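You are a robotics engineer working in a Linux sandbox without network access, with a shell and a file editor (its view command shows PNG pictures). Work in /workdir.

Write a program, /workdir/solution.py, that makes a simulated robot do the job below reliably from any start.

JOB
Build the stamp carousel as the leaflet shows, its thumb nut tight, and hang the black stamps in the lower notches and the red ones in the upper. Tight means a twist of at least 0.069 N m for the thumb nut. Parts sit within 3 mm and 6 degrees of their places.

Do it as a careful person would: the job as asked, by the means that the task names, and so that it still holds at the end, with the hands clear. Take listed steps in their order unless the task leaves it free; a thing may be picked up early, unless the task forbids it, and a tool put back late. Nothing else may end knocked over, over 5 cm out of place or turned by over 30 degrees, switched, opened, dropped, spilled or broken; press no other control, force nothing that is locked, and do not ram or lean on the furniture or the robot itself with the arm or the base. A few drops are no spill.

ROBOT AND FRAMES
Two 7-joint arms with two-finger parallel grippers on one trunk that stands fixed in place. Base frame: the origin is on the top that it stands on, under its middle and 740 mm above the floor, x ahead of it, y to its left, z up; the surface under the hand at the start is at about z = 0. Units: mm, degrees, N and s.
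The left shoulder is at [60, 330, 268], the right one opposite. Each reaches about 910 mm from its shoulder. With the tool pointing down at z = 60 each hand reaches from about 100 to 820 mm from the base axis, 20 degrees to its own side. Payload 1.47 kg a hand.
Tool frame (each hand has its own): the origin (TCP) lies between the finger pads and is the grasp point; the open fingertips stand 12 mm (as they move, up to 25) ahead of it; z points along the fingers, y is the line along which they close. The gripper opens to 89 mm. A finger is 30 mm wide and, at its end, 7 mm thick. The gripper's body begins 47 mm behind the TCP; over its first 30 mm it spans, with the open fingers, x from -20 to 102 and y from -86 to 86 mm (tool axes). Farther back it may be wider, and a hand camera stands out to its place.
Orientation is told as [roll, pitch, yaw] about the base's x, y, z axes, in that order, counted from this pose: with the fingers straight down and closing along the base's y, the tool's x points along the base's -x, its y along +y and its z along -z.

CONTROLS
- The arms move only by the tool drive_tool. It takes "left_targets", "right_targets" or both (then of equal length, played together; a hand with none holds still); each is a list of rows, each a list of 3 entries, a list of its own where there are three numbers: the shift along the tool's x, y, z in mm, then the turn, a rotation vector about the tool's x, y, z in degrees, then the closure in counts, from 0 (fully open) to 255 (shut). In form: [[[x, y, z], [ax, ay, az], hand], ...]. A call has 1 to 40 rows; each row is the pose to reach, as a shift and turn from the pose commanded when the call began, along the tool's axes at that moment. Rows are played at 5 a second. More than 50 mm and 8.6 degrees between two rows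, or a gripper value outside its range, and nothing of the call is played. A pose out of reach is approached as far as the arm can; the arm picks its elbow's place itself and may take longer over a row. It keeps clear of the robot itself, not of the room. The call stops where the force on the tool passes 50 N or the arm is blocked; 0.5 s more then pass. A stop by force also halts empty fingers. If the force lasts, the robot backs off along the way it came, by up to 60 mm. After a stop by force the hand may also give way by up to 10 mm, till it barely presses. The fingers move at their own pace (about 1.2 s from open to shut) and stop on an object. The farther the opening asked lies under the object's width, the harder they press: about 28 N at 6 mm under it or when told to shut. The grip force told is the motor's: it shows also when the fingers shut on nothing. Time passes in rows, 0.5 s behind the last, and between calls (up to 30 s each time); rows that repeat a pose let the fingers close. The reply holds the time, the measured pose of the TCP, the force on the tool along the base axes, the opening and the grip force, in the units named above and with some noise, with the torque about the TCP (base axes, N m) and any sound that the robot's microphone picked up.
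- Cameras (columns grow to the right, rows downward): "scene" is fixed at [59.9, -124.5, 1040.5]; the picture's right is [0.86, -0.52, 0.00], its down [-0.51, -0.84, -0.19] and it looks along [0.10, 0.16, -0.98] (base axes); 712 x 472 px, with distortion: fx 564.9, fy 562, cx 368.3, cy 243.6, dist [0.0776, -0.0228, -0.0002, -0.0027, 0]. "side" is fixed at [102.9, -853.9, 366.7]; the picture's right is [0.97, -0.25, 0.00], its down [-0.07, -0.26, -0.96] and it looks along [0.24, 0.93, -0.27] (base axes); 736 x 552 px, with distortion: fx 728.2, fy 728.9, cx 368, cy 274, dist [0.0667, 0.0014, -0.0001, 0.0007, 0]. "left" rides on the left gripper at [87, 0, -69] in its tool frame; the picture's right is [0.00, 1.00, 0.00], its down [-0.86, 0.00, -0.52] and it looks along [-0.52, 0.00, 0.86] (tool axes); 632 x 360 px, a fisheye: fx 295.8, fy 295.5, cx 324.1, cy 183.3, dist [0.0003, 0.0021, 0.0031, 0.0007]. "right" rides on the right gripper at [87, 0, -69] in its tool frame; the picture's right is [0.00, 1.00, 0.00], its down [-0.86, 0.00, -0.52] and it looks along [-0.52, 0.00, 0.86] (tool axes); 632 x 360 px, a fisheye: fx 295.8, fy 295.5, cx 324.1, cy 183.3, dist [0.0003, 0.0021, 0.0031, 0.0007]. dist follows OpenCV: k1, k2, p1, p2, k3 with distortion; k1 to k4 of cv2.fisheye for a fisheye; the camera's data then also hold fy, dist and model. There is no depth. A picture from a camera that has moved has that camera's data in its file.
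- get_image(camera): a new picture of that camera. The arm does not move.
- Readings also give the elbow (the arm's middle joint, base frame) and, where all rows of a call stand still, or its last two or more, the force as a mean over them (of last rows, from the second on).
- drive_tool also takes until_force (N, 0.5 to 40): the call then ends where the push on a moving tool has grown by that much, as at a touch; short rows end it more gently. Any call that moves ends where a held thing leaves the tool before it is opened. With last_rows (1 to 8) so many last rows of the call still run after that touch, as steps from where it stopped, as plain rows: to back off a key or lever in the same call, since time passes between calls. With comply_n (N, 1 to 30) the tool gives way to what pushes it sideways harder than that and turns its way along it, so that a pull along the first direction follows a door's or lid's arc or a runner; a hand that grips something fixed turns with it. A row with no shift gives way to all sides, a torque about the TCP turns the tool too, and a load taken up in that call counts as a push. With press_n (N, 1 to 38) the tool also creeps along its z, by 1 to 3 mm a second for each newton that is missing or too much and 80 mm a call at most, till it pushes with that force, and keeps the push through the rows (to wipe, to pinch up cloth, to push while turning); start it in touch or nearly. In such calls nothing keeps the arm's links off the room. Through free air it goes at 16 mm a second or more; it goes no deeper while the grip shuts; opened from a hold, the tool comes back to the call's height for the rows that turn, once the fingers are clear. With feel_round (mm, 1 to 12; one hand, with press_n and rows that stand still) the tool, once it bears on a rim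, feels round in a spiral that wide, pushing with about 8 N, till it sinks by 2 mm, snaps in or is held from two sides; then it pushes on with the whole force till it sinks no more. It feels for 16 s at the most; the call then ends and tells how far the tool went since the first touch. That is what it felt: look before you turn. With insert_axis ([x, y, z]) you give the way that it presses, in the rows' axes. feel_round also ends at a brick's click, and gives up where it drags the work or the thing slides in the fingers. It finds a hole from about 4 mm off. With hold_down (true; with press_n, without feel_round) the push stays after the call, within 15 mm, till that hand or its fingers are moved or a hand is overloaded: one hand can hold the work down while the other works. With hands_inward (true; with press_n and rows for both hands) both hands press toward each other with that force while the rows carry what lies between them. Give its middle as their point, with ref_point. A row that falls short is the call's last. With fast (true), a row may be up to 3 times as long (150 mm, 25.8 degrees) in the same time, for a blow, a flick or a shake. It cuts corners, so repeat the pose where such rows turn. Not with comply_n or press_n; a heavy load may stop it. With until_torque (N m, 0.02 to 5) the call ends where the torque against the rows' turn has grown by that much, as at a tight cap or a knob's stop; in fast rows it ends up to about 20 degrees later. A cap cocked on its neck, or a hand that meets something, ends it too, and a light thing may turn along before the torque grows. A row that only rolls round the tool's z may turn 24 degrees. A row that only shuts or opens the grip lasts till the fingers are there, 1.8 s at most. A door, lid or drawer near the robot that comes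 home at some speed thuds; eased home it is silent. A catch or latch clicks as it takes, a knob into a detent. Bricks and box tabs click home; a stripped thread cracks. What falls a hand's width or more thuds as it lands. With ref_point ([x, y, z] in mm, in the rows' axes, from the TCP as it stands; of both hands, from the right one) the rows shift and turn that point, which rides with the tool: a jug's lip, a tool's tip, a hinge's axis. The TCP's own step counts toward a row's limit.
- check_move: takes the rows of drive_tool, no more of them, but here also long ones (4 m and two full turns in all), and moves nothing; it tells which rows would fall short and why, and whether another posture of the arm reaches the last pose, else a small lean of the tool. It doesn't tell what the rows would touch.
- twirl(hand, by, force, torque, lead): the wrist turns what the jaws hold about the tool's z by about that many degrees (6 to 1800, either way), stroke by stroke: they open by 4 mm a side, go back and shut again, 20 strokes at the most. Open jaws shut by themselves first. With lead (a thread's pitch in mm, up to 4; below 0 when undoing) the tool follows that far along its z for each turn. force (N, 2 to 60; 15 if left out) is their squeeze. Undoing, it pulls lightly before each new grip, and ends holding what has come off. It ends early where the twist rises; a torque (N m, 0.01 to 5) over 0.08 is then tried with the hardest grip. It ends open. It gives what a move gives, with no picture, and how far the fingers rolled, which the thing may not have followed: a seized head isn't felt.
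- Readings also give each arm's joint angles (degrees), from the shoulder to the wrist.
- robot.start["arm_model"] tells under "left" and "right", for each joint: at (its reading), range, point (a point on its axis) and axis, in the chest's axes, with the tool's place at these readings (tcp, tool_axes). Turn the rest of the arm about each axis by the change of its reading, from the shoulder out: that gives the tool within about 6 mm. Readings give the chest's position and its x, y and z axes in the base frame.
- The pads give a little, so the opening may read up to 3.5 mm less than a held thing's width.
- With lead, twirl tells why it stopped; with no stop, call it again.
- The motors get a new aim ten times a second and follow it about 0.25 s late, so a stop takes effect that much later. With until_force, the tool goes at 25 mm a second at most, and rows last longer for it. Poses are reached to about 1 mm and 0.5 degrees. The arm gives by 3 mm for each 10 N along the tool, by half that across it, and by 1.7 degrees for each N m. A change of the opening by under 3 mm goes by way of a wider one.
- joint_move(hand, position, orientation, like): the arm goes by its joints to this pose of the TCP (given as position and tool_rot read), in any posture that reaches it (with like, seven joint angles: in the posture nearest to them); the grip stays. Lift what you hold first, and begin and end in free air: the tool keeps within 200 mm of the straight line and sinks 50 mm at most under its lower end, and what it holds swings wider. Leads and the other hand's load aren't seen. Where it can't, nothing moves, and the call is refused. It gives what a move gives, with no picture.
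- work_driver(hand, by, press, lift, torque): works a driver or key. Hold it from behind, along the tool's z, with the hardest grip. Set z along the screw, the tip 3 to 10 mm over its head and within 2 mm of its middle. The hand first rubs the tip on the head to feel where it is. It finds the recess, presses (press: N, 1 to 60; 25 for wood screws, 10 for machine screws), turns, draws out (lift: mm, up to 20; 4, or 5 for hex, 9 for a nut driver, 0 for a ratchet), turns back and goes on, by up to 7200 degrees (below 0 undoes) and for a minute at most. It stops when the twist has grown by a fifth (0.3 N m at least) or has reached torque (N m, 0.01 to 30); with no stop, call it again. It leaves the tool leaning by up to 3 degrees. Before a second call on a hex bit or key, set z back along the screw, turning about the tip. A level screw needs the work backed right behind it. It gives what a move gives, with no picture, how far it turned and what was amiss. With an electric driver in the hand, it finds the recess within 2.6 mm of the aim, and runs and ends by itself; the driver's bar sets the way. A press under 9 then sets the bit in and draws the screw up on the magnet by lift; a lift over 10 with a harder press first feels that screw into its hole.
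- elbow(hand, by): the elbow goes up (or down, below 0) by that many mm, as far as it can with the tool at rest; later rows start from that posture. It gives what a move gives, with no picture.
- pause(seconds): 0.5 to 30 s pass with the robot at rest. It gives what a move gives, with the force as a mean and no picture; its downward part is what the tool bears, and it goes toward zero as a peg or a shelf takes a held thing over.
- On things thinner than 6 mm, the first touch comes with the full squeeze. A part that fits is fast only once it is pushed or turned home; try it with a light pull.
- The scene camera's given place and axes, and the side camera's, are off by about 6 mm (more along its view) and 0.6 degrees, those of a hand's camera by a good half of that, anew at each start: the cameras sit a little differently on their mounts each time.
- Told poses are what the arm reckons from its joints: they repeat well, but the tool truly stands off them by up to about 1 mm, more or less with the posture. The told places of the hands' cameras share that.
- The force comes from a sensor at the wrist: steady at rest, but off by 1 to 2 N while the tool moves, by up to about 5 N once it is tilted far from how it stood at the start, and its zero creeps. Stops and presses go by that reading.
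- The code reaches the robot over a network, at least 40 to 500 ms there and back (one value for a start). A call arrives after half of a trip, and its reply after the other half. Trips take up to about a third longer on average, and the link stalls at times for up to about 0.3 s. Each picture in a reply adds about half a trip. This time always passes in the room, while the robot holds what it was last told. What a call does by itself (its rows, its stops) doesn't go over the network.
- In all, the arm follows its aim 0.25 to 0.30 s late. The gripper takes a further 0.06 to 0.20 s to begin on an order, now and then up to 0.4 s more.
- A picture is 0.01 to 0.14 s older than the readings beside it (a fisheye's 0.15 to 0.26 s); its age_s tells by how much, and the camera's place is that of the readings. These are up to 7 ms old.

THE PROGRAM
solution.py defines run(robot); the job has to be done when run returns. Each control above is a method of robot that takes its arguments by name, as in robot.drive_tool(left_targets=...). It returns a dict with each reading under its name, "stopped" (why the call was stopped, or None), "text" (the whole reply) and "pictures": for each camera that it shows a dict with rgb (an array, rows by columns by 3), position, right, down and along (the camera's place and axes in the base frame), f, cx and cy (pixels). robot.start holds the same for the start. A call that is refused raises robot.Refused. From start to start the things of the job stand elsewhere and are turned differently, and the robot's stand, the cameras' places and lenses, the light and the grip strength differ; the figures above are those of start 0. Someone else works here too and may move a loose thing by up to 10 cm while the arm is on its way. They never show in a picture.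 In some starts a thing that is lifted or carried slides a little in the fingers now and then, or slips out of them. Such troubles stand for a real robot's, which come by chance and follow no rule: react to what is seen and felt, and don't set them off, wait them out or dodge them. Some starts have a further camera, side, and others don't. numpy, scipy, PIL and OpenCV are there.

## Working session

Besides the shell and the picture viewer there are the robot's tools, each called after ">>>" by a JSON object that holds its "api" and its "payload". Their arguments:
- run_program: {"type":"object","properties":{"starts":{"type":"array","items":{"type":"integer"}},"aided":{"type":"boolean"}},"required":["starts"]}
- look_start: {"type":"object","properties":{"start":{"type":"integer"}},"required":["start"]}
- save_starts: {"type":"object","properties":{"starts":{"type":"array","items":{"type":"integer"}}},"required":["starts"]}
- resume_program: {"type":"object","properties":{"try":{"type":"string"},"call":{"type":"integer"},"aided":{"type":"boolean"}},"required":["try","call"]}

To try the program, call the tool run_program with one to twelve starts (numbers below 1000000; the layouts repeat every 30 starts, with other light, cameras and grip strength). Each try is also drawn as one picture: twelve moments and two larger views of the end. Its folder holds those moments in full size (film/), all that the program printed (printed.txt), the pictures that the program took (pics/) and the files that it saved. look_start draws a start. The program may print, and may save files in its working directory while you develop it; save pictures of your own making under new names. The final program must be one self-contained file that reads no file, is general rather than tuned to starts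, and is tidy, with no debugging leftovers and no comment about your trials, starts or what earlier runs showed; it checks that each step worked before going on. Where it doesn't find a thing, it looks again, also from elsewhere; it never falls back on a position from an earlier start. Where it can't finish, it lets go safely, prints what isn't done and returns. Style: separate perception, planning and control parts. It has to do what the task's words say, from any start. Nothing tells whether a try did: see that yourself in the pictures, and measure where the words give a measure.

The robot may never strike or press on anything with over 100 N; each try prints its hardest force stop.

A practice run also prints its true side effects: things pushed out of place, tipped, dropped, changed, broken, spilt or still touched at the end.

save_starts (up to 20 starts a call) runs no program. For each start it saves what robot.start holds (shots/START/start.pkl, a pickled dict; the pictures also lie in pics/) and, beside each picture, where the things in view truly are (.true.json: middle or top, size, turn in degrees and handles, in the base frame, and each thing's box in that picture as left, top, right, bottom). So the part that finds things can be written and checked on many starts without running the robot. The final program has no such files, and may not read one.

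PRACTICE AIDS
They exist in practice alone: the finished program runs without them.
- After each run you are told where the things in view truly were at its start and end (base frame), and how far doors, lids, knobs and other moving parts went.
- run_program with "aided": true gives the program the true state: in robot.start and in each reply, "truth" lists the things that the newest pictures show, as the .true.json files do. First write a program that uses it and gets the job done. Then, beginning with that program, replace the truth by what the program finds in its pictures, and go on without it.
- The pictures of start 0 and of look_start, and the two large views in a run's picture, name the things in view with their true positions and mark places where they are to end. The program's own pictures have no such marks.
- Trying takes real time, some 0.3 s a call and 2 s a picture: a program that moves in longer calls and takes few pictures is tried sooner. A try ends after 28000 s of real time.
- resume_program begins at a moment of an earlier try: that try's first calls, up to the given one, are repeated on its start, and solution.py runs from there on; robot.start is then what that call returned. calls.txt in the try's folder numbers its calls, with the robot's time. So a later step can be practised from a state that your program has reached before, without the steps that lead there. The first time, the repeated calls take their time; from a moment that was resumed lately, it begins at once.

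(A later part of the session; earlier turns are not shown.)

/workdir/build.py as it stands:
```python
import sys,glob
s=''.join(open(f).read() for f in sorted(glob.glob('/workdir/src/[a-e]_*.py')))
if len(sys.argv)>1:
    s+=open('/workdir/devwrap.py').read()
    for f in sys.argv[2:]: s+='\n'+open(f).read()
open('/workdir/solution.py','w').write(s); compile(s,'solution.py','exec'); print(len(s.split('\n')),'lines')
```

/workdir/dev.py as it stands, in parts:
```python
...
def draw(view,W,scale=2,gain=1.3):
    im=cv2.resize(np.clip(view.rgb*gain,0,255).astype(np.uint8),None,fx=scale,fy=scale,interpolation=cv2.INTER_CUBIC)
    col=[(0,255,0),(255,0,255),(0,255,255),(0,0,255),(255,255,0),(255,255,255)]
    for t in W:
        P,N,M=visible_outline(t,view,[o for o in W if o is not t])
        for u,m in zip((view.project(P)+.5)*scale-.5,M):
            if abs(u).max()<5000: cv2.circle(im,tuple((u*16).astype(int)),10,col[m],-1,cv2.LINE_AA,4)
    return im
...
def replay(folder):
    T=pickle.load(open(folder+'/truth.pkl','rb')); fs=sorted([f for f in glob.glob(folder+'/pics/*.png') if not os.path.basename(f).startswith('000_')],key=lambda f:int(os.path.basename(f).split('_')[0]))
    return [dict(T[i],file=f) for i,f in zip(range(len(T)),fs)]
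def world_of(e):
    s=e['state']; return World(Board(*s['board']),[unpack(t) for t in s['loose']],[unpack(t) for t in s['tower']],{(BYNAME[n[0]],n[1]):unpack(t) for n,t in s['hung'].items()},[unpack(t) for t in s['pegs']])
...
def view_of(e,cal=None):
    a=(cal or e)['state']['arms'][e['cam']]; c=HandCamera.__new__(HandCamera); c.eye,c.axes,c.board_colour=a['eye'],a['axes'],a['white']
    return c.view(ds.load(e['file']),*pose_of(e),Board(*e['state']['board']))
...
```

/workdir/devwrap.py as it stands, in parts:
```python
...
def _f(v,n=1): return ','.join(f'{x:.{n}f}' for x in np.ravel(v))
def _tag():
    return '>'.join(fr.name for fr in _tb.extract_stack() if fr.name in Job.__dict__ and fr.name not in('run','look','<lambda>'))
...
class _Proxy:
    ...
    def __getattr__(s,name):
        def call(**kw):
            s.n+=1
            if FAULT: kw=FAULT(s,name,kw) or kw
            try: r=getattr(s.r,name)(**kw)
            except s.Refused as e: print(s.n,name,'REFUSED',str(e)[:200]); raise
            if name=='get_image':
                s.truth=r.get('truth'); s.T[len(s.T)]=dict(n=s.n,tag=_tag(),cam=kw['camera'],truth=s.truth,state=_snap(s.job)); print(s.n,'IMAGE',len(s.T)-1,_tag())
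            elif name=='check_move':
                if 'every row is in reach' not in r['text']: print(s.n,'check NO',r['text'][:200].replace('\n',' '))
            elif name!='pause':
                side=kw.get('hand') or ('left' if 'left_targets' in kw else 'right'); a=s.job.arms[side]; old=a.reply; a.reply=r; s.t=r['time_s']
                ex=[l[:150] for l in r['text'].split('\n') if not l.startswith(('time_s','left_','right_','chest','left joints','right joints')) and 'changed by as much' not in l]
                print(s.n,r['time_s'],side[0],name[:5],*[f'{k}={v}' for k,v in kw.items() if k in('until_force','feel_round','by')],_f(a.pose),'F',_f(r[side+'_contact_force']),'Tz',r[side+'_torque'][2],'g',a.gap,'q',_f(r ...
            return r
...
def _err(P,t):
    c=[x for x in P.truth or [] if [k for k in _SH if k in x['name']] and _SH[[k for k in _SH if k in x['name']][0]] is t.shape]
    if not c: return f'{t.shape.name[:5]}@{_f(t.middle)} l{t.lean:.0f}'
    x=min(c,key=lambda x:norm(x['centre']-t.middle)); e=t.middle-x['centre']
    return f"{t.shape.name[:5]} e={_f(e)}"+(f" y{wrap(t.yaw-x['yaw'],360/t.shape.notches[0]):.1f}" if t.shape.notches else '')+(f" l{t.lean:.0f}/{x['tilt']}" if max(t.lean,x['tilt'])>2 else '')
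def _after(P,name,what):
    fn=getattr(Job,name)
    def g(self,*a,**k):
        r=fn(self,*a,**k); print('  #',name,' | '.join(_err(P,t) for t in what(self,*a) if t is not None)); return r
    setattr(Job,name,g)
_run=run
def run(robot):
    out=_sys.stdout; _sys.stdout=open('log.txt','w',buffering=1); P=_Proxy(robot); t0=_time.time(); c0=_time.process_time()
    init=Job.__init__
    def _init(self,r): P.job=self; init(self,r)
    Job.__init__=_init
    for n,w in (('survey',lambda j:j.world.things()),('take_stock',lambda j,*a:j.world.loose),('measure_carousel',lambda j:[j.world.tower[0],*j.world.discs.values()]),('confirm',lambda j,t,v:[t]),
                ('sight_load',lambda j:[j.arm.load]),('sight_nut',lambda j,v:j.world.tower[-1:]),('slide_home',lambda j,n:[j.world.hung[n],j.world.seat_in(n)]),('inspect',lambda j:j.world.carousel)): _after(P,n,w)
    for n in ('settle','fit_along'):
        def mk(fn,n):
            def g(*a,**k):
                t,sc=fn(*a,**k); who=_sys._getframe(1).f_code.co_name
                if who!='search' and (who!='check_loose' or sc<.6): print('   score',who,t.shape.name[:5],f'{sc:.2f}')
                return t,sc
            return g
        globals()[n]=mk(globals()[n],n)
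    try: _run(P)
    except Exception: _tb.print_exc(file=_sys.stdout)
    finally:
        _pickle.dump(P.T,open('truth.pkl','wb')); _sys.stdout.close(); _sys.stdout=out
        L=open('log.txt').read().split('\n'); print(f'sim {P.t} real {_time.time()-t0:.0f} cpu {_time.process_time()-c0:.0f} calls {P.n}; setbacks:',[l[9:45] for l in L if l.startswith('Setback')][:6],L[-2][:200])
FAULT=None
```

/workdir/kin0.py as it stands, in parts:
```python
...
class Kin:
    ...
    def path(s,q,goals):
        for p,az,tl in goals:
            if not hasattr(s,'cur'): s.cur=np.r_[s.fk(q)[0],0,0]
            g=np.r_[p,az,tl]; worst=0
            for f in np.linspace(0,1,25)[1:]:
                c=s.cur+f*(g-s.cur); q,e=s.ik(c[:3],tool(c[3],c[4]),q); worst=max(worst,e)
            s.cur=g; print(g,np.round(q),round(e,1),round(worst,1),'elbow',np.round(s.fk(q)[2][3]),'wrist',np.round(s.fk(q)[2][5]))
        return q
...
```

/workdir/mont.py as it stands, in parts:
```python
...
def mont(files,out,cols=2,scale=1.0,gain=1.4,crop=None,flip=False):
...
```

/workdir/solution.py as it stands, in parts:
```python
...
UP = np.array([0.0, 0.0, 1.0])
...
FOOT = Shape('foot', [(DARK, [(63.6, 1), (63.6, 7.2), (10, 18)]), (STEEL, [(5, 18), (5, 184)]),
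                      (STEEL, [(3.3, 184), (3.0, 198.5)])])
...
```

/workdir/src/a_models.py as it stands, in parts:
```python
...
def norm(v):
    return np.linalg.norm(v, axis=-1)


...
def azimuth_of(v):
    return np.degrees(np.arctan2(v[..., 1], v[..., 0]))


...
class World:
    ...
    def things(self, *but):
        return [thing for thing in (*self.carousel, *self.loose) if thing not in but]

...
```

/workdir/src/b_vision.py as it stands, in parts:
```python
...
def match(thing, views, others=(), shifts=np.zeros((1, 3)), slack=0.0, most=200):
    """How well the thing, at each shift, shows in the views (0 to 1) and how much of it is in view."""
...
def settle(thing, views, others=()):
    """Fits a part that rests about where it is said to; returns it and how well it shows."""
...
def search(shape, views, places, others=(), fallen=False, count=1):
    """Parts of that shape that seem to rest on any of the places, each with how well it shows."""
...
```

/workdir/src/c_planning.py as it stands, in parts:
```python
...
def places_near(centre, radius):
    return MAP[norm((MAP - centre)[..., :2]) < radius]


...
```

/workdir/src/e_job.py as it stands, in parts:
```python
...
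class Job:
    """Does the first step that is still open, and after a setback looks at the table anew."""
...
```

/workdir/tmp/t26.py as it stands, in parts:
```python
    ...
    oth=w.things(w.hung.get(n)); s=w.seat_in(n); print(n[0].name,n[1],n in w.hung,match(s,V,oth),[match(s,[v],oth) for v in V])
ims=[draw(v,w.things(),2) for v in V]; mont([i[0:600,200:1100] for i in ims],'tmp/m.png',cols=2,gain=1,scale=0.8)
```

```bash
cd /workdir && python3 - <<'E'
s=open('devwrap.py').read()
s=s.replace("""            if FAULT: kw=FAULT(s,name,kw) or kw
            try: r=getattr(s.r,name)(**kw)
""","""            try: r=(FAULT and FAULT(s,name,kw)) or getattr(s.r,name)(**kw)
""")
s=s.replace("('take_stock',lambda j,*a:j.world.loose)","('take_stock',lambda j,*a:[t for t in j.world.loose if _odd(P,t)])")
s=s.replace("def _after(","""def _odd(P,t):
    return t.lean>2 or abs(t.origin[2]-8)>2 or min([norm(x['centre']-t.middle) for x in P.truth or []]+[99])>2.5
def _after(""")
s=s.replace("    try: _run(P)","""    _ch=Job.choose
    def choose(self,t,G):
        g=_ch(self,t,G); print('  > choose',t.shape.name,_f(t.middle,0),f'lean {t.lean:.0f} az {azimuth_of(t.axis):.0f}',g and f'az {g.azimuth:.0f} tilt {g.tilt:.0f} h {g.height:.0f} open {g.opening:.0f} {"MAKESHIFT" if g.makeshift else ""} way {_f(g.way[-1],0)}'); return g
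    Job.choose=choose
    _ad=adopt
    def _adopt(w,finds,bar):
        old=w.things(); _ad(w,finds,bar)
        if P.job.unsurveyed: return
        for t,sc in finds:
            if t not in old and not getattr(t,'told',0)==bar: t.told=bar; print('  > find','TAKEN' if t in w.things() else 'left ',f'{sc:.2f}',_f(t.middle,0),_err(P,t))
    globals()['adopt']=_adopt
    _ts=Job.take_stock
    def take_stock(self,near):
        _ts(self,near); print('  > truth',[(x['name'][:5],x['centre'],x['tilt'],x['yaw']) for x in P.truth or [] if x['tilt']>2])
    Job.take_stock=take_stock
    try: _run(P)""")
s=s.replace("[l[9:45] for l in L if l.startswith('Setback')][:6]","sum(l.startswith('Setback') for l in L),[l[9:45] for l in L if l.startswith('Setback') and 'slipped' not in l][:5]")
open('devwrap.py','w').write(s)
E
cat > tmp/fault1.py <<'E'
MOST_STEPS, MOST_SETBACKS = 120, 24
_F={}
def FAULT(P,name,kw):
    arm=P.job.arm
    if not _F:
        seed=int(abs(P.start['left_position'][0]*10+P.start['right_position'][1]*1000))+SEED; rng=np.random.default_rng(seed)
        _F.update(rng=rng,stack=rng.random()<STACKY,cur=None,last=False,drops=0); print('FAULT mode stack' if _F['stack'] else 'FAULT mode stamps')
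    if name!='drive_tool' or arm is None or arm.held is None: return None
    tag=_tag(); rng=_F['rng']
    if tag.endswith('fetch>pick'):
        stamp='stamp' in arm.held.shape.name
        p=(0.12 if stamp else 0.65) if _F['stack'] else (0.65 if stamp else 0)
        go=rng.random()<p and not _F['last'] and _F['drops']<6; _F['last']=go
        _F['cur']=rng.choice(['travel','travel','travel','end']) if go else None
        return None
    if not _F['cur'] or 'set_down' in tag or 'tighten' in tag: return None
    if not (tag.endswith('travel') if _F['cur']=='travel' else tag.endswith(('slide_home','lower_onto_post'))): return None
    key=[k for k in kw if k.endswith('targets')][0]; rows=kw[key]; k=int(rng.integers(len(rows) if _F['cur']=='travel' else min(len(rows),4))); c=rows[0][2]
    rows=rows+[rows[-1]]*4; rows=rows[:k]+[[a,b,max(c-70,0)] for a,b,_ in rows[k:k+4]]
    _F['cur']=None; _F['drops']+=1
    P.r.drive_tool(**{key:rows[:40]}); r=P.r.drive_tool(**{key:[[[0,0,0],[0,0,0],c]]*3}); print('FAULT drop',arm.held.shape.name,tag,k)
    return r
SEED=0; STACKY=0.45
E
python3 build.py dev tmp/fault1.py
```

```text
1957 lines
```

>>> {"api": "run_program", "payload": {"starts": [0,2,3,4,8,9,10,11,12,14,22,29], "aided": true}}

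```text
start 0: the program ran to its end; ended at 1989 s after 1260 calls; force stops 0; side effects: none; picture: runs/025_start0/film.png
truly, at the start (base frame, mm): carousel foot middle [271.0, -16.0, 107.0], turned -87.0 degrees; spacer sleeve middle [356.0, 93.0, 41.0], turned -87.0 degrees; large notched disc middle [294.0, 230.0, 17.0], turned -87.0 degrees; black rubber stamp middle [202.0, -145.0, 41.0], turned -87.0 degrees; black rubber stamp middle [208.0, -264.0, 41.0], turned -87.0 degrees; black rubber stamp middle [280.0, -201.0, 41.0], turned -87.0 degrees; black rubber stamp middle [285.0, -321.0, 41.0], turned -87.0 degrees; black rubber stamp middle [352.0, -137.0, 41.0], turned -87.0 degrees; black rubber stamp middle [357.0, -257.0, 41.0], turned -87.0 degrees; spacer sleeve middle [161.0, 284.0, 41.0], turned -87.0 degrees; small notched disc middle [195.0, 110.0, 17.0], turned -87.0 degrees; red rubber stamp middle [205.0, -205.0, 41.0], turned -87.0 degrees; red rubber stamp middle [210.0, -324.0, 41.0], turned -87.0 degrees; red rubber stamp middle [277.0, -141.0, 41.0], turned -87.0 degrees; red rubber stamp middle [282.0, -261.0, 41.0], turned -87.0 degrees; thumb nut middle [165.0, 214.0, 26.0], turned -87.0 degrees
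truly, at the end (base frame, mm): carousel foot middle [271.0, -16.0, 107.0], turned -87.0 degrees; spacer sleeve middle [282.0, 118.0, 16.0], turned -123.0 degrees; large notched disc middle [270.0, -16.0, 100.0], turned -98.0 degrees; black rubber stamp middle [202.0, -145.0, 41.0], turned -87.0 degrees; black rubber stamp middle [207.0, -264.0, 41.0], turned -87.0 degrees; black rubber stamp middle [280.0, -201.0, 41.0], turned -87.0 degrees; black rubber stamp middle [285.0, -321.0, 41.0], turned -87.0 degrees; black rubber stamp middle [352.0, -137.0, 41.0], turned -87.0 degrees; black rubber stamp middle [357.0, -257.0, 41.0], turned -87.0 degrees; spacer sleeve middle [271.0, -16.0, 59.0], turned -12.0 degrees; small notched disc middle [195.0, 110.0, 17.0], turned -87.0 degrees; red rubber stamp middle [205.0, -205.0, 41.0], turned -87.0 degrees; red rubber stamp middle [210.0, -324.0, 41.0], turned -87.0 degrees; red rubber stamp middle [277.0, -141.0, 41.0], turned -87.0 degrees; red rubber stamp middle [282.0, -261.0, 41.0], turned -87.0 degrees; thumb nut middle [165.0, 214.0, 26.0], turned -87.0 degrees
sim 1989.3 real 2510 cpu 480 calls 1258; setbacks: 7 ['the sleeve is not where it was.', 'something is in the way of the sleev', 'the sleeve is not where it was.', 'the sleeve is not where it was.', 'the sleeve is not where it was.'] Not done: the sleeve is not on the post; the small disc is not on the post; the thumb nut is not on the post; the thumb nut is not tight; 6 black stamp(s) not hung; 4 red stamp(s) not hung.

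start 2: the program ran to its end; ended at 1605 s after 1074 calls; force stops 0; side effects: none; picture: runs/025_start2/film.png
truly, at the start (base frame, mm): carousel foot middle [325.0, -11.0, 107.0], turned -89.0 degrees; spacer sleeve middle [413.0, 95.0, 41.0], turned -89.0 degrees; large notched disc middle [356.0, 234.0, 17.0], turned -89.0 degrees; black rubber stamp middle [252.0, -137.0, 41.0], turned -89.0 degrees; black rubber stamp middle [254.0, -257.0, 41.0], turned -89.0 degrees; black rubber stamp middle [328.0, -196.0, 41.0], turned -89.0 degrees; black rubber stamp middle [330.0, -316.0, 41.0], turned -89.0 degrees; black rubber stamp middle [402.0, -135.0, 41.0], turned -89.0 degrees; black rubber stamp middle [404.0, -255.0, 41.0], turned -89.0 degrees; spacer sleeve middle [225.0, 292.0, 41.0], turned -89.0 degrees; small notched disc middle [253.0, 118.0, 17.0], turned -89.0 degrees; red rubber stamp middle [253.0, -197.0, 41.0], turned -89.0 degrees; red rubber stamp middle [255.0, -317.0, 41.0], turned -89.0 degrees; red rubber stamp middle [327.0, -136.0, 41.0], turned -89.0 degrees; red rubber stamp middle [329.0, -256.0, 41.0], turned -89.0 degrees; thumb nut middle [226.0, 222.0, 26.0], turned -89.0 degrees
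truly, at the end (base frame, mm): carousel foot middle [325.0, -12.0, 107.0], turned -90.0 degrees; spacer sleeve middle [325.0, -11.0, 58.0], turned -90.0 degrees; large notched disc middle [325.0, -12.0, 100.0], turned -90.0 degrees; black rubber stamp middle [384.0, -46.0, 82.0], turned -120.0 degrees; black rubber stamp middle [116.0, 30.0, 15.0], turned 38.0 degrees; black rubber stamp middle [365.0, 197.0, 23.0], turned -57.0 degrees; black rubber stamp middle [326.0, 56.0, 82.0], turned 0.0 degrees; black rubber stamp middle [484.0, -32.0, 15.0], turned -35.0 degrees; black rubber stamp middle [384.0, 22.0, 82.0], turned -59.0 degrees; spacer sleeve middle [326.0, -12.0, 141.0], turned -76.0 degrees; small notched disc middle [325.0, -11.0, 183.0], turned -90.0 degrees; red rubber stamp middle [253.0, -197.0, 41.0], turned -89.0 degrees; red rubber stamp middle [255.0, -317.0, 41.0], turned -89.0 degrees; red rubber stamp middle [327.0, -136.0, 41.0], turned -89.0 degrees; red rubber stamp middle [329.0, -256.0, 41.0], turned -89.0 degrees; thumb nut middle [325.0, -12.0, 209.0], turned 174.0 degrees
sim 1605.0 real 2187 cpu 225 calls 1071; setbacks: 25 ['the black stamp is not where it was.', 'neither hand can take the black stam', 'neither hand can take the black stam', 'neither hand can take the black stam', 'neither hand can take the black stam'] Not done: 3 black stamp(s) not hung; 4 red stamp(s) not hung.

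start 3: the program ran to its end; ended at 2595 s after 1626 calls; force stops 0; side effects: none; picture: runs/025_start3/film.png
truly, at the start (base frame, mm): carousel foot middle [286.0, -15.0, 107.0], turned -88.0 degrees; spacer sleeve middle [372.0, 93.0, 41.0], turned -88.0 degrees; large notched disc middle [312.0, 231.0, 17.0], turned -88.0 degrees; black rubber stamp middle [216.0, -143.0, 41.0], turned -88.0 degrees; black rubber stamp middle [220.0, -263.0, 41.0], turned -88.0 degrees; black rubber stamp middle [293.0, -200.0, 41.0], turned -88.0 degrees; black rubber stamp middle [298.0, -320.0, 41.0], turned -88.0 degrees; black rubber stamp middle [366.0, -137.0, 41.0], turned -88.0 degrees; black rubber stamp middle [370.0, -257.0, 41.0], turned -88.0 degrees; spacer sleeve middle [180.0, 286.0, 41.0], turned -88.0 degrees; small notched disc middle [211.0, 112.0, 17.0], turned -88.0 degrees; red rubber stamp middle [218.0, -203.0, 41.0], turned -88.0 degrees; red rubber stamp middle [223.0, -323.0, 41.0], turned -88.0 degrees; red rubber stamp middle [291.0, -140.0, 41.0], turned -88.0 degrees; red rubber stamp middle [295.0, -260.0, 41.0], turned -88.0 degrees; thumb nut middle [182.0, 216.0, 26.0], turned -88.0 degrees
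truly, at the end (base frame, mm): carousel foot middle [286.0, -16.0, 107.0], turned -88.0 degrees; spacer sleeve middle [286.0, -15.0, 58.0], turned -88.0 degrees; large notched disc middle [286.0, -16.0, 100.0], turned -89.0 degrees; black rubber stamp middle [221.0, 19.0, 82.0], turned -153.0 degrees; black rubber stamp middle [228.0, -51.0, 82.0], turned 177.0 degrees; black rubber stamp middle [346.0, -48.0, 82.0], turned -124.0 degrees; black rubber stamp middle [288.0, -84.0, 82.0], turned 133.0 degrees; black rubber stamp middle [344.0, 20.0, 82.0], turned -57.0 degrees; black rubber stamp middle [285.0, 52.0, 82.0], turned 4.0 degrees; spacer sleeve middle [286.0, -16.0, 141.0], turned -43.0 degrees; small notched disc middle [286.0, -16.0, 183.0], turned -89.0 degrees; red rubber stamp middle [406.0, -17.0, 17.0], turned -94.0 degrees; red rubber stamp middle [286.0, 22.0, 165.0], turned 5.0 degrees; red rubber stamp middle [343.0, -208.0, 21.0], turned -47.0 degrees; red rubber stamp middle [326.0, -16.0, 165.0], turned -87.0 degrees; thumb nut middle [286.0, -16.0, 209.0], turned 175.0 degrees
sim 2595.2 real 2968 cpu 348 calls 1621; setbacks: 25 ['the black stamp is not where it was.', 'neither hand can take the red stamp.', 'neither hand can take the red stamp.', 'neither hand can take the red stamp.', 'neither hand can take the red stamp.'] Not done: 2 red stamp(s) not hung.

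start 4: the program ran to its end; ended at 2014 s after 1271 calls; force stops 0; side effects: none; picture: runs/025_start4/film.png
truly, at the start (base frame, mm): carousel foot middle [300.0, -19.0, 107.0], turned -87.0 degrees; spacer sleeve middle [384.0, 90.0, 41.0], turned -87.0 degrees; large notched disc middle [322.0, 227.0, 17.0], turned -87.0 degrees; black rubber stamp middle [231.0, -148.0, 41.0], turned -87.0 degrees; black rubber stamp middle [238.0, -268.0, 41.0], turned -87.0 degrees; black rubber stamp middle [309.0, -204.0, 41.0], turned -87.0 degrees; black rubber stamp middle [316.0, -324.0, 41.0], turned -87.0 degrees; black rubber stamp middle [381.0, -140.0, 41.0], turned -87.0 degrees; black rubber stamp middle [387.0, -260.0, 41.0], turned -87.0 degrees; spacer sleeve middle [189.0, 280.0, 41.0], turned -87.0 degrees; small notched disc middle [223.0, 107.0, 17.0], turned -87.0 degrees; red rubber stamp middle [234.0, -208.0, 41.0], turned -87.0 degrees; red rubber stamp middle [241.0, -328.0, 41.0], turned -87.0 degrees; red rubber stamp middle [306.0, -144.0, 41.0], turned -87.0 degrees; red rubber stamp middle [312.0, -264.0, 41.0], turned -87.0 degrees; thumb nut middle [193.0, 210.0, 26.0], turned -87.0 degrees
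truly, at the end (base frame, mm): carousel foot middle [298.0, -12.0, 107.0], turned -97.0 degrees; spacer sleeve middle [298.0, -12.0, 58.0], turned -97.0 degrees; large notched disc middle [298.0, -12.0, 100.0], turned -97.0 degrees; black rubber stamp middle [290.0, 214.0, 41.0], turned -11.0 degrees; black rubber stamp middle [67.0, -125.0, 15.0], turned -85.0 degrees; black rubber stamp middle [477.0, -59.0, 15.0], turned -97.0 degrees; black rubber stamp middle [-43.0, 63.0, 15.0], turned 95.0 degrees; black rubber stamp middle [473.0, 27.0, 15.0], turned 150.0 degrees; black rubber stamp middle [316.0, 83.0, 41.0], turned -16.0 degrees; spacer sleeve middle [298.0, -12.0, 141.0], turned -64.0 degrees; small notched disc middle [298.0, -12.0, 183.0], turned -97.0 degrees; red rubber stamp middle [219.0, -193.0, 41.0], turned -39.0 degrees; red rubber stamp middle [241.0, -328.0, 41.0], turned -87.0 degrees; red rubber stamp middle [351.0, -133.0, 21.0], turned -73.0 degrees; red rubber stamp middle [313.0, -264.0, 41.0], turned -87.0 degrees; thumb nut middle [298.0, -12.0, 209.0], turned 170.0 degrees
sim 2014.2 real 2470 cpu 292 calls 1266; setbacks: 25 ['the black stamp is not where it was.', 'the black stamp is not where it was.', 'the black stamp is not where it was.', 'the black stamp is not where it was.', 'the black stamp is not where it was.'] Not done: 2 black stamp(s) not hung; 4 red stamp(s) not hung.

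start 8: the program ran to its end; ended at 3560 s after 2699 calls; force stops 0; side effects: none; picture: runs/025_start8/film.png
truly, at the start (base frame, mm): carousel foot middle [285.0, -17.0, 107.0], turned -88.0 degrees; spacer sleeve middle [371.0, 91.0, 41.0], turned -88.0 degrees; large notched disc middle [311.0, 229.0, 17.0], turned -88.0 degrees; black rubber stamp middle [214.0, -145.0, 41.0], turned -88.0 degrees; black rubber stamp middle [219.0, -265.0, 41.0], turned -88.0 degrees; black rubber stamp middle [292.0, -202.0, 41.0], turned -88.0 degrees; black rubber stamp middle [296.0, -322.0, 41.0], turned -88.0 degrees; black rubber stamp middle [364.0, -139.0, 41.0], turned -88.0 degrees; black rubber stamp middle [369.0, -259.0, 41.0], turned -88.0 degrees; spacer sleeve middle [178.0, 284.0, 41.0], turned -88.0 degrees; small notched disc middle [210.0, 110.0, 17.0], turned -88.0 degrees; red rubber stamp middle [217.0, -205.0, 41.0], turned -88.0 degrees; red rubber stamp middle [221.0, -325.0, 41.0], turned -88.0 degrees; red rubber stamp middle [289.0, -142.0, 41.0], turned -88.0 degrees; red rubber stamp middle [294.0, -262.0, 41.0], turned -88.0 degrees; thumb nut middle [181.0, 214.0, 26.0], turned -88.0 degrees
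truly, at the end (base frame, mm): carousel foot middle [279.0, -12.0, 107.0], turned -80.0 degrees; spacer sleeve middle [279.0, -12.0, 58.0], turned -80.0 degrees; large notched disc middle [279.0, -12.0, 100.0], turned -72.0 degrees; black rubber stamp middle [323.0, 39.0, 82.0], turned -38.0 degrees; black rubber stamp middle [82.0, -17.0, 15.0], turned 117.0 degrees; black rubber stamp middle [233.0, -62.0, 82.0], turned -4.0 degrees; black rubber stamp middle [211.0, 3.0, 82.0], turned 83.0 degrees; black rubber stamp middle [345.0, -26.0, 82.0], turned -103.0 degrees; black rubber stamp middle [250.0, 61.0, 29.0], turned 28.0 degrees; spacer sleeve middle [278.0, -13.0, 141.0], turned -26.0 degrees; small notched disc middle [278.0, -12.0, 183.0], turned -71.0 degrees; red rubber stamp middle [267.0, 23.0, 165.0], turned 40.0 degrees; red rubber stamp middle [314.0, 0.0, 165.0], turned -71.0 degrees; red rubber stamp middle [316.0, 58.0, 20.0], turned 54.0 degrees; red rubber stamp middle [336.0, -260.0, 41.0], turned -114.0 degrees; thumb nut middle [279.0, -12.0, 209.0], turned -167.0 degrees
sim 3559.8 real 5623 cpu 808 calls 2693; setbacks: 25 ['neither hand can take the black stam', 'neither hand can take the black stam', 'neither hand can take the black stam', 'the red stamp does not go into its n', 'the red stamp does not go into its n'] Not done: 3 black stamp(s) not hung; 2 red stamp(s) not hung.

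start 9: the program ran to its end; ended at 690 s after 412 calls; force stops 0; side effects: none; picture: runs/025_start9/film.png
truly, at the start (base frame, mm): carousel foot middle [318.0, -11.0, 107.0], turned -88.0 degrees; spacer sleeve middle [404.0, 97.0, 41.0], turned -88.0 degrees; large notched disc middle [345.0, 235.0, 17.0], turned -88.0 degrees; black rubber stamp middle [247.0, -138.0, 41.0], turned -88.0 degrees; black rubber stamp middle [251.0, -258.0, 41.0], turned -88.0 degrees; black rubber stamp middle [324.0, -196.0, 41.0], turned -88.0 degrees; black rubber stamp middle [328.0, -316.0, 41.0], turned -88.0 degrees; black rubber stamp middle [397.0, -133.0, 41.0], turned -88.0 degrees; black rubber stamp middle [401.0, -253.0, 41.0], turned -88.0 degrees; spacer sleeve middle [213.0, 291.0, 41.0], turned -88.0 degrees; small notched disc middle [244.0, 117.0, 17.0], turned -88.0 degrees; red rubber stamp middle [249.0, -198.0, 41.0], turned -88.0 degrees; red rubber stamp middle [253.0, -318.0, 41.0], turned -88.0 degrees; red rubber stamp middle [322.0, -136.0, 41.0], turned -88.0 degrees; red rubber stamp middle [326.0, -256.0, 41.0], turned -88.0 degrees; thumb nut middle [215.0, 221.0, 26.0], turned -88.0 degrees
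truly, at the end (base frame, mm): carousel foot middle [318.0, -11.0, 107.0], turned -88.0 degrees; spacer sleeve middle [404.0, 97.0, 41.0], turned -88.0 degrees; large notched disc middle [345.0, 235.0, 17.0], turned -88.0 degrees; black rubber stamp middle [247.0, -138.0, 41.0], turned -88.0 degrees; black rubber stamp middle [251.0, -258.0, 41.0], turned -88.0 degrees; black rubber stamp middle [324.0, -196.0, 41.0], turned -88.0 degrees; black rubber stamp middle [328.0, -316.0, 41.0], turned -88.0 degrees; black rubber stamp middle [397.0, -133.0, 41.0], turned -88.0 degrees; black rubber stamp middle [401.0, -253.0, 41.0], turned -88.0 degrees; spacer sleeve middle [213.0, 291.0, 41.0], turned -88.0 degrees; small notched disc middle [244.0, 117.0, 17.0], turned -88.0 degrees; red rubber stamp middle [249.0, -198.0, 41.0], turned -88.0 degrees; red rubber stamp middle [253.0, -318.0, 41.0], turned -88.0 degrees; red rubber stamp middle [322.0, -136.0, 41.0], turned -88.0 degrees; red rubber stamp middle [326.0, -256.0, 41.0], turned -88.0 degrees; thumb nut middle [215.0, 221.0, 26.0], turned -88.0 degrees
sim 689.8 real 867 cpu 165 calls 412; setbacks: 25 ['the foot is not to be seen.', 'the parts are not to be seen.', 'the foot is not to be seen.', 'the parts are not to be seen.', 'the parts are not to be seen.'] Not done: nothing is built.

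start 10: the program ran to its end; ended at 1262 s after 797 calls; force stops 0; side effects: none; picture: runs/025_start10/film.png
truly, at the start (base frame, mm): carousel foot middle [290.0, -18.0, 107.0], turned -89.0 degrees; spacer sleeve middle [377.0, 89.0, 41.0], turned -89.0 degrees; large notched disc middle [318.0, 228.0, 17.0], turned -89.0 degrees; black rubber stamp middle [218.0, -145.0, 41.0], turned -89.0 degrees; black rubber stamp middle [221.0, -265.0, 41.0], turned -89.0 degrees; black rubber stamp middle [294.0, -203.0, 41.0], turned -89.0 degrees; black rubber stamp middle [297.0, -323.0, 41.0], turned -89.0 degrees; black rubber stamp middle [368.0, -141.0, 41.0], turned -89.0 degrees; black rubber stamp middle [371.0, -261.0, 41.0], turned -89.0 degrees; spacer sleeve middle [187.0, 285.0, 41.0], turned -89.0 degrees; small notched disc middle [216.0, 110.0, 17.0], turned -89.0 degrees; red rubber stamp middle [219.0, -205.0, 41.0], turned -89.0 degrees; red rubber stamp middle [222.0, -325.0, 41.0], turned -89.0 degrees; red rubber stamp middle [293.0, -143.0, 41.0], turned -89.0 degrees; red rubber stamp middle [296.0, -263.0, 41.0], turned -89.0 degrees; thumb nut middle [189.0, 215.0, 26.0], turned -89.0 degrees
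truly, at the end (base frame, mm): carousel foot middle [288.0, -19.0, 107.0], turned -80.0 degrees; spacer sleeve middle [288.0, -19.0, 58.0], turned -79.0 degrees; large notched disc middle [288.0, -19.0, 100.0], turned -79.0 degrees; black rubber stamp middle [353.0, -41.0, 82.0], turned -107.0 degrees; black rubber stamp middle [275.0, 47.0, 82.0], turned 14.0 degrees; black rubber stamp middle [382.0, -181.0, 41.0], turned 35.0 degrees; black rubber stamp middle [237.0, -64.0, 82.0], turned 133.0 degrees; black rubber stamp middle [339.0, 26.0, 82.0], turned -47.0 degrees; black rubber stamp middle [224.0, 2.0, 82.0], turned 73.0 degrees; spacer sleeve middle [288.0, -19.0, 141.0], turned -50.0 degrees; small notched disc middle [288.0, -19.0, 183.0], turned -82.0 degrees; red rubber stamp middle [219.0, -205.0, 41.0], turned -89.0 degrees; red rubber stamp middle [222.0, -325.0, 41.0], turned -89.0 degrees; red rubber stamp middle [292.0, 164.0, 41.0], turned -89.0 degrees; red rubber stamp middle [296.0, -263.0, 41.0], turned -88.0 degrees; thumb nut middle [288.0, -19.0, 209.0], turned -74.0 degrees
sim 1262.2 real 1472 cpu 89 calls 793; setbacks: 26 ['the thumb nut found nothing to sit o', 'the right hand did not get where it ', 'the right hand did not get where it ', 'the right hand did not get where it ', 'the right hand did not get where it '] Not done: 1 black stamp(s) not hung; 4 red stamp(s) not hung.

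start 11: the program ran to its end; ended at 3653 s after 7671 calls; force stops 0; side effects: none; picture: runs/025_start11/film.png
truly, at the start (base frame, mm): carousel foot middle [300.0, -15.0, 107.0], turned -90.0 degrees; spacer sleeve middle [390.0, 90.0, 41.0], turned -90.0 degrees; large notched disc middle [335.0, 230.0, 17.0], turned -90.0 degrees; black rubber stamp middle [225.0, -140.0, 41.0], turned -90.0 degrees; black rubber stamp middle [225.0, -260.0, 41.0], turned -90.0 degrees; black rubber stamp middle [300.0, -200.0, 41.0], turned -90.0 degrees; black rubber stamp middle [300.0, -320.0, 41.0], turned -90.0 degrees; black rubber stamp middle [375.0, -140.0, 41.0], turned -90.0 degrees; black rubber stamp middle [375.0, -260.0, 41.0], turned -90.0 degrees; spacer sleeve middle [205.0, 290.0, 41.0], turned -90.0 degrees; small notched disc middle [230.0, 115.0, 17.0], turned -90.0 degrees; red rubber stamp middle [225.0, -200.0, 41.0], turned -90.0 degrees; red rubber stamp middle [225.0, -320.0, 41.0], turned -90.0 degrees; red rubber stamp middle [300.0, -140.0, 41.0], turned -90.0 degrees; red rubber stamp middle [300.0, -260.0, 41.0], turned -90.0 degrees; thumb nut middle [205.0, 220.0, 26.0], turned -90.0 degrees
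truly, at the end (base frame, mm): carousel foot middle [303.0, -11.0, 107.0], turned -91.0 degrees; spacer sleeve middle [343.0, -235.0, 16.0], turned -21.0 degrees; large notched disc middle [335.0, 230.0, 17.0], turned -90.0 degrees; black rubber stamp middle [225.0, -140.0, 41.0], turned -90.0 degrees; black rubber stamp middle [225.0, -260.0, 41.0], turned -90.0 degrees; black rubber stamp middle [261.0, -235.0, 41.0], turned -91.0 degrees; black rubber stamp middle [300.0, -320.0, 41.0], turned -90.0 degrees; black rubber stamp middle [375.0, -140.0, 41.0], turned -90.0 degrees; black rubber stamp middle [375.0, -260.0, 41.0], turned -90.0 degrees; spacer sleeve middle [151.0, 283.0, 13.0], turned -108.0 degrees; small notched disc middle [230.0, 115.0, 17.0], turned -90.0 degrees; red rubber stamp middle [225.0, -200.0, 41.0], turned -90.0 degrees; red rubber stamp middle [225.0, -320.0, 41.0], turned -90.0 degrees; red rubber stamp middle [300.0, -140.0, 41.0], turned -90.0 degrees; red rubber stamp middle [300.0, -260.0, 41.0], turned -90.0 degrees; thumb nut middle [205.0, 220.0, 26.0], turned -90.0 degrees
sim 3653.2 real 6027 cpu 251 calls 7669; setbacks: 25 ['the sleeve does not go onto the post', 'the sleeve is not where it was.', 'the fingers did not find the sleeve.', 'neither hand can take the sleeve.', 'neither hand can take the sleeve.'] Not done: the sleeve is not on the post; the large disc is not on the post; the sleeve is not on the post; the small disc is not on the post; the thumb nut is not on the post; the thumb nut is not tig

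start 12: the program ran to its end; ended at 1102 s after 715 calls; force stops 0; side effects: none; picture: runs/025_start12/film.png
truly, at the start (base frame, mm): carousel foot middle [300.0, -15.0, 107.0], turned -90.0 degrees; spacer sleeve middle [390.0, 90.0, 41.0], turned -90.0 degrees; large notched disc middle [335.0, 230.0, 17.0], turned -90.0 degrees; black rubber stamp middle [225.0, -140.0, 41.0], turned -90.0 degrees; black rubber stamp middle [225.0, -260.0, 41.0], turned -90.0 degrees; black rubber stamp middle [300.0, -200.0, 41.0], turned -90.0 degrees; black rubber stamp middle [300.0, -320.0, 41.0], turned -90.0 degrees; black rubber stamp middle [375.0, -140.0, 41.0], turned -90.0 degrees; black rubber stamp middle [375.0, -260.0, 41.0], turned -90.0 degrees; spacer sleeve middle [205.0, 290.0, 41.0], turned -90.0 degrees; small notched disc middle [230.0, 115.0, 17.0], turned -90.0 degrees; red rubber stamp middle [225.0, -200.0, 41.0], turned -90.0 degrees; red rubber stamp middle [225.0, -320.0, 41.0], turned -90.0 degrees; red rubber stamp middle [300.0, -140.0, 41.0], turned -90.0 degrees; red rubber stamp middle [300.0, -260.0, 41.0], turned -90.0 degrees; thumb nut middle [205.0, 220.0, 26.0], turned -90.0 degrees
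truly, at the end (base frame, mm): carousel foot middle [301.0, -14.0, 107.0], turned -94.0 degrees; spacer sleeve middle [300.0, -14.0, 58.0], turned -92.0 degrees; large notched disc middle [301.0, -14.0, 100.0], turned -94.0 degrees; black rubber stamp middle [338.0, 195.0, 41.0], turned -27.0 degrees; black rubber stamp middle [245.0, 24.0, 82.0], turned 55.0 degrees; black rubber stamp middle [306.0, 54.0, 82.0], turned -3.0 degrees; black rubber stamp middle [240.0, -44.0, 82.0], turned 117.0 degrees; black rubber stamp middle [361.0, -53.0, 82.0], turned -126.0 degrees; black rubber stamp middle [329.0, -281.0, 23.0], turned -73.0 degrees; spacer sleeve middle [301.0, -14.0, 141.0], turned -79.0 degrees; small notched disc middle [301.0, -14.0, 183.0], turned -93.0 degrees; red rubber stamp middle [225.0, -200.0, 41.0], turned -90.0 degrees; red rubber stamp middle [225.0, -320.0, 41.0], turned -90.0 degrees; red rubber stamp middle [300.0, -140.0, 41.0], turned -90.0 degrees; red rubber stamp middle [300.0, -165.0, 21.0], turned -110.0 degrees; thumb nut middle [301.0, -14.0, 209.0], turned 173.0 degrees
sim 1102.0 real 1507 cpu 96 calls 713; setbacks: 25 ['the parts are not to be seen.', 'the right hand did not get where it ', 'the right hand did not get where it ', 'the right hand did not get where it ', 'the right hand did not get where it '] Not done: 2 black stamp(s) not hung; 4 red stamp(s) not hung.

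start 14: the program ran to its end; ended at 1311 s after 885 calls; force stops 0; side effects: none; picture: runs/025_start14/film.png
truly, at the start (base frame, mm): carousel foot middle [301.0, -21.0, 107.0], turned -91.0 degrees; spacer sleeve middle [394.0, 81.0, 41.0], turned -91.0 degrees; large notched disc middle [343.0, 223.0, 17.0], turned -91.0 degrees; black rubber stamp middle [223.0, -144.0, 41.0], turned -91.0 degrees; black rubber stamp middle [220.0, -264.0, 41.0], turned -91.0 degrees; black rubber stamp middle [297.0, -206.0, 41.0], turned -91.0 degrees; black rubber stamp middle [293.0, -326.0, 41.0], turned -91.0 degrees; black rubber stamp middle [373.0, -148.0, 41.0], turned -91.0 degrees; black rubber stamp middle [370.0, -268.0, 41.0], turned -91.0 degrees; spacer sleeve middle [214.0, 286.0, 41.0], turned -91.0 degrees; small notched disc middle [235.0, 111.0, 17.0], turned -91.0 degrees; red rubber stamp middle [222.0, -204.0, 41.0], turned -91.0 degrees; red rubber stamp middle [218.0, -324.0, 41.0], turned -91.0 degrees; red rubber stamp middle [298.0, -146.0, 41.0], turned -91.0 degrees; red rubber stamp middle [295.0, -266.0, 41.0], turned -91.0 degrees; thumb nut middle [212.0, 216.0, 26.0], turned -91.0 degrees
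truly, at the end (base frame, mm): carousel foot middle [301.0, -21.0, 107.0], turned -91.0 degrees; spacer sleeve middle [301.0, -21.0, 59.0], turned -87.0 degrees; large notched disc middle [301.0, -21.0, 100.0], turned -96.0 degrees; black rubber stamp middle [223.0, -144.0, 41.0], turned -91.0 degrees; black rubber stamp middle [220.0, -264.0, 41.0], turned -91.0 degrees; black rubber stamp middle [297.0, -206.0, 41.0], turned -91.0 degrees; black rubber stamp middle [293.0, -326.0, 41.0], turned -91.0 degrees; black rubber stamp middle [373.0, -148.0, 41.0], turned -91.0 degrees; black rubber stamp middle [370.0, -268.0, 41.0], turned -91.0 degrees; spacer sleeve middle [301.0, -21.0, 142.0], turned -80.0 degrees; small notched disc middle [274.0, 71.0, 23.0], turned -91.0 degrees; red rubber stamp middle [222.0, -204.0, 41.0], turned -91.0 degrees; red rubber stamp middle [218.0, -324.0, 41.0], turned -91.0 degrees; red rubber stamp middle [298.0, -146.0, 41.0], turned -91.0 degrees; red rubber stamp middle [295.0, -266.0, 41.0], turned -91.0 degrees; thumb nut middle [212.0, 216.0, 26.0], turned -91.0 degrees
sim 1311.3 real 1772 cpu 307 calls 883; setbacks: 9 ['neither hand can take the small disc', 'neither hand can take the small disc', 'neither hand can take the small disc', 'neither hand can take the small disc', 'neither hand can take the small disc'] Not done: the small disc is not on the post; the thumb nut is not on the post; the thumb nut is not tight; 6 black stamp(s) not hung; 4 red stamp(s) not hung.

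start 22: the program ran to its end; ended at 2492 s after 1810 calls; force stops 1, the hardest at 50 N; side effects: none; picture: runs/025_start22/film.png
truly, at the start (base frame, mm): carousel foot middle [279.0, -15.0, 107.0], turned -91.0 degrees; spacer sleeve middle [370.0, 89.0, 41.0], turned -91.0 degrees; large notched disc middle [316.0, 230.0, 17.0], turned -91.0 degrees; black rubber stamp middle [202.0, -139.0, 41.0], turned -91.0 degrees; black rubber stamp middle [201.0, -259.0, 41.0], turned -91.0 degrees; black rubber stamp middle [277.0, -200.0, 41.0], turned -91.0 degrees; black rubber stamp middle [276.0, -320.0, 41.0], turned -91.0 degrees; black rubber stamp middle [352.0, -140.0, 41.0], turned -91.0 degrees; black rubber stamp middle [351.0, -260.0, 41.0], turned -91.0 degrees; spacer sleeve middle [187.0, 291.0, 41.0], turned -91.0 degrees; small notched disc middle [210.0, 116.0, 17.0], turned -91.0 degrees; red rubber stamp middle [202.0, -199.0, 41.0], turned -91.0 degrees; red rubber stamp middle [201.0, -319.0, 41.0], turned -91.0 degrees; red rubber stamp middle [277.0, -140.0, 41.0], turned -91.0 degrees; red rubber stamp middle [276.0, -260.0, 41.0], turned -91.0 degrees; thumb nut middle [186.0, 221.0, 26.0], turned -91.0 degrees
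truly, at the end (base frame, mm): carousel foot middle [282.0, -12.0, 107.0], turned -88.0 degrees; spacer sleeve middle [281.0, -13.0, 58.0], turned -84.0 degrees; large notched disc middle [282.0, -13.0, 100.0], turned -88.0 degrees; black rubber stamp middle [340.0, 23.0, 82.0], turned -60.0 degrees; black rubber stamp middle [285.0, -80.0, 82.0], turned 174.0 degrees; black rubber stamp middle [279.0, 55.0, 82.0], turned 1.0 degrees; black rubber stamp middle [225.0, -50.0, 82.0], turned 122.0 degrees; black rubber stamp middle [344.0, -44.0, 82.0], turned -119.0 degrees; black rubber stamp middle [220.0, 19.0, 82.0], turned 63.0 degrees; spacer sleeve middle [282.0, -13.0, 141.0], turned -61.0 degrees; small notched disc middle [282.0, -12.0, 183.0], turned -88.0 degrees; red rubber stamp middle [319.0, -11.0, 165.0], turned -72.0 degrees; red rubber stamp middle [280.0, 25.0, 165.0], turned -13.0 degrees; red rubber stamp middle [284.0, -49.0, 165.0], turned -175.0 degrees; red rubber stamp middle [245.0, -13.0, 165.0], turned 93.0 degrees; thumb nut middle [282.0, -12.0, 209.0], turned 177.0 degrees
sim 2491.9 real 3013 cpu 256 calls 1804; setbacks: 12 ['the parts are not to be seen.', 'the parts are not to be seen.', 'the small disc is not where it was.', 'the red stamp is not where it was.', 'the red stamp is not where it was.'] The carousel is built and all ten stamps hang.

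start 29: the program ran to its end; ended at 2194 s after 1362 calls; force stops 0; side effects: none; picture: runs/025_start29/film.png
truly, at the start (base frame, mm): carousel foot middle [282.0, -21.0, 107.0], turned -91.0 degrees; spacer sleeve middle [374.0, 82.0, 41.0], turned -91.0 degrees; large notched disc middle [323.0, 223.0, 17.0], turned -91.0 degrees; black rubber stamp middle [204.0, -144.0, 41.0], turned -91.0 degrees; black rubber stamp middle [201.0, -264.0, 41.0], turned -91.0 degrees; black rubber stamp middle [277.0, -206.0, 41.0], turned -91.0 degrees; black rubber stamp middle [274.0, -326.0, 41.0], turned -91.0 degrees; black rubber stamp middle [354.0, -147.0, 41.0], turned -91.0 degrees; black rubber stamp middle [351.0, -267.0, 41.0], turned -91.0 degrees; spacer sleeve middle [194.0, 287.0, 41.0], turned -91.0 degrees; small notched disc middle [215.0, 111.0, 17.0], turned -91.0 degrees; red rubber stamp middle [202.0, -204.0, 41.0], turned -91.0 degrees; red rubber stamp middle [199.0, -324.0, 41.0], turned -91.0 degrees; red rubber stamp middle [279.0, -146.0, 41.0], turned -91.0 degrees; red rubber stamp middle [276.0, -266.0, 41.0], turned -91.0 degrees; thumb nut middle [192.0, 217.0, 26.0], turned -91.0 degrees
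truly, at the end (base frame, mm): carousel foot middle [281.0, -21.0, 107.0], turned -91.0 degrees; spacer sleeve middle [281.0, -21.0, 59.0], turned -111.0 degrees; large notched disc middle [281.0, -21.0, 100.0], turned -97.0 degrees; black rubber stamp middle [204.0, -144.0, 41.0], turned -91.0 degrees; black rubber stamp middle [201.0, -264.0, 41.0], turned -91.0 degrees; black rubber stamp middle [277.0, -206.0, 41.0], turned -91.0 degrees; black rubber stamp middle [274.0, -326.0, 41.0], turned -91.0 degrees; black rubber stamp middle [354.0, -147.0, 41.0], turned -91.0 degrees; black rubber stamp middle [351.0, -267.0, 41.0], turned -91.0 degrees; spacer sleeve middle [147.0, 232.0, 14.0], turned -107.0 degrees; small notched disc middle [215.0, 111.0, 17.0], turned -91.0 degrees; red rubber stamp middle [202.0, -204.0, 41.0], turned -91.0 degrees; red rubber stamp middle [199.0, -324.0, 41.0], turned -91.0 degrees; red rubber stamp middle [279.0, -146.0, 41.0], turned -91.0 degrees; red rubber stamp middle [276.0, -266.0, 41.0], turned -91.0 degrees; thumb nut middle [192.0, 217.0, 26.0], turned -91.0 degrees
sim 2193.5 real 2733 cpu 512 calls 1360; setbacks: 9 ['the large disc is not where it was.', 'the sleeve is not where it was.', 'the sleeve is not where it was.', 'the sleeve is not where it was.', 'the sleeve is not where it was.'] Not done: the sleeve is not on the post; the small disc is not on the post; the thumb nut is not on the post; the thumb nut is not tight; 6 black stamp(s) not hung; 4 red stamp(s) not hung.
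```

```bash
cd /workdir
export OMP_NUM_THREADS=1; cat > tmp/t30.py <<'E'
import sys; sys.path.insert(0,"."); from dev import *
ims=[]
for s in (9,12,22,0,2,3,4,8,10,11,14,29):
    E=replay(f'runs/025_start{s}'); T=things(E[0]['truth']); foot=[t for t in T if t.shape is FOOT][0]; w=world_of(E[1]); r=[]
    for e in E[1:4]:
        if e['cam']!='right': continue
        e['state']['arms']['right']['white']=E[2]['state']['arms']['right']['white']
        v=view_of(e); f,sc=settle(foot,[v]); S=search(FOOT,[v],places_near(foot.origin,30)+UP*8); r.append(f'{sc:.2f}/{S[0][1] if S else 0:.2f} n={match(f,[v])[1][0]:.0f} d={norm(f.origin-foot.origin):.1f}')
        if s in(9,12,22): ims.append(draw(v,[f],1))
    print(s,r,E[2]['state']['arms']['right']['white'],(w.board.centre-foot.origin).round())
mont(ims,'tmp/m.png',cols=3,gain=1,scale=0.8)
E
python3 tmp/t30.py
```

```text
9 ['0.44/0.00 n=140 d=1.4', '0.50/0.51 n=235 d=2.9', '0.51/0.51 n=233 d=3.8'] [104.17  91.45  71.62] [ 8. 12.  0.]
12 ['0.47/0.00 n=122 d=5.5', '0.38/0.00 n=235 d=6.9', '0.38/0.00 n=234 d=6.8'] [82.98 75.4  63.03] [15. 12.  0.]
22 ['0.45/0.00 n=76 d=1.5', '0.39/0.00 n=234 d=2.4', '0.41/0.00 n=231 d=3.9'] [100.89  87.22  65.04] [5. 5. 0.]
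0 ['0.42/0.00 n=57 d=6.0', '0.51/0.51 n=234 d=4.3', '0.50/0.00 n=225 d=4.6'] [90.34 76.19 56.53] [-2.  0.  0.]
2 ['0.41/0.00 n=73 d=5.5', '0.51/0.52 n=235 d=3.2', '0.52/0.52 n=227 d=3.5'] [84.23 72.88 53.98] [10. -2.  0.]
3 ['0.39/0.00 n=96 d=3.1', '0.55/0.56 n=235 d=3.1', '0.55/0.55 n=229 d=4.2'] [95.66 81.31 57.41] [13.  3.  0.]
4 ['0.44/0.00 n=150 d=0.4', '0.43/0.00 n=235 d=2.1', '0.60/0.60 n=235 d=2.1'] [102.48  87.28  63.32] [17. 14.  0.]
8 ['0.43/0.00 n=146 d=3.8', '0.53/0.53 n=234 d=3.9', '0.60/0.60 n=231 d=2.5'] [78.54 74.29 57.58] [14.  9.  0.]
10 ['0.47/0.00 n=107 d=6.1', '0.56/0.55 n=234 d=4.4', '0.54/0.54 n=235 d=4.3'] [86.26 75.26 57.18] [ 3. 13.  0.]
11 ['0.45/0.00 n=77 d=4.5', '0.54/0.54 n=234 d=4.9', '0.56/0.56 n=235 d=4.3'] [109.13  77.93  51.02] [-12.  11.   0.]
14 ['0.56/0.56 n=54 d=3.3', '0.62/0.62 n=234 d=2.0', '0.67/0.67 n=227 d=2.3'] [70.01 58.3  41.7 ] [12. -3.  0.]
29 ['0.42/0.00 n=77 d=1.7', '0.59/0.59 n=234 d=3.4', '0.57/0.57 n=227 d=4.1'] [89.59 78.23 58.59] [8. 3. 0.]
```

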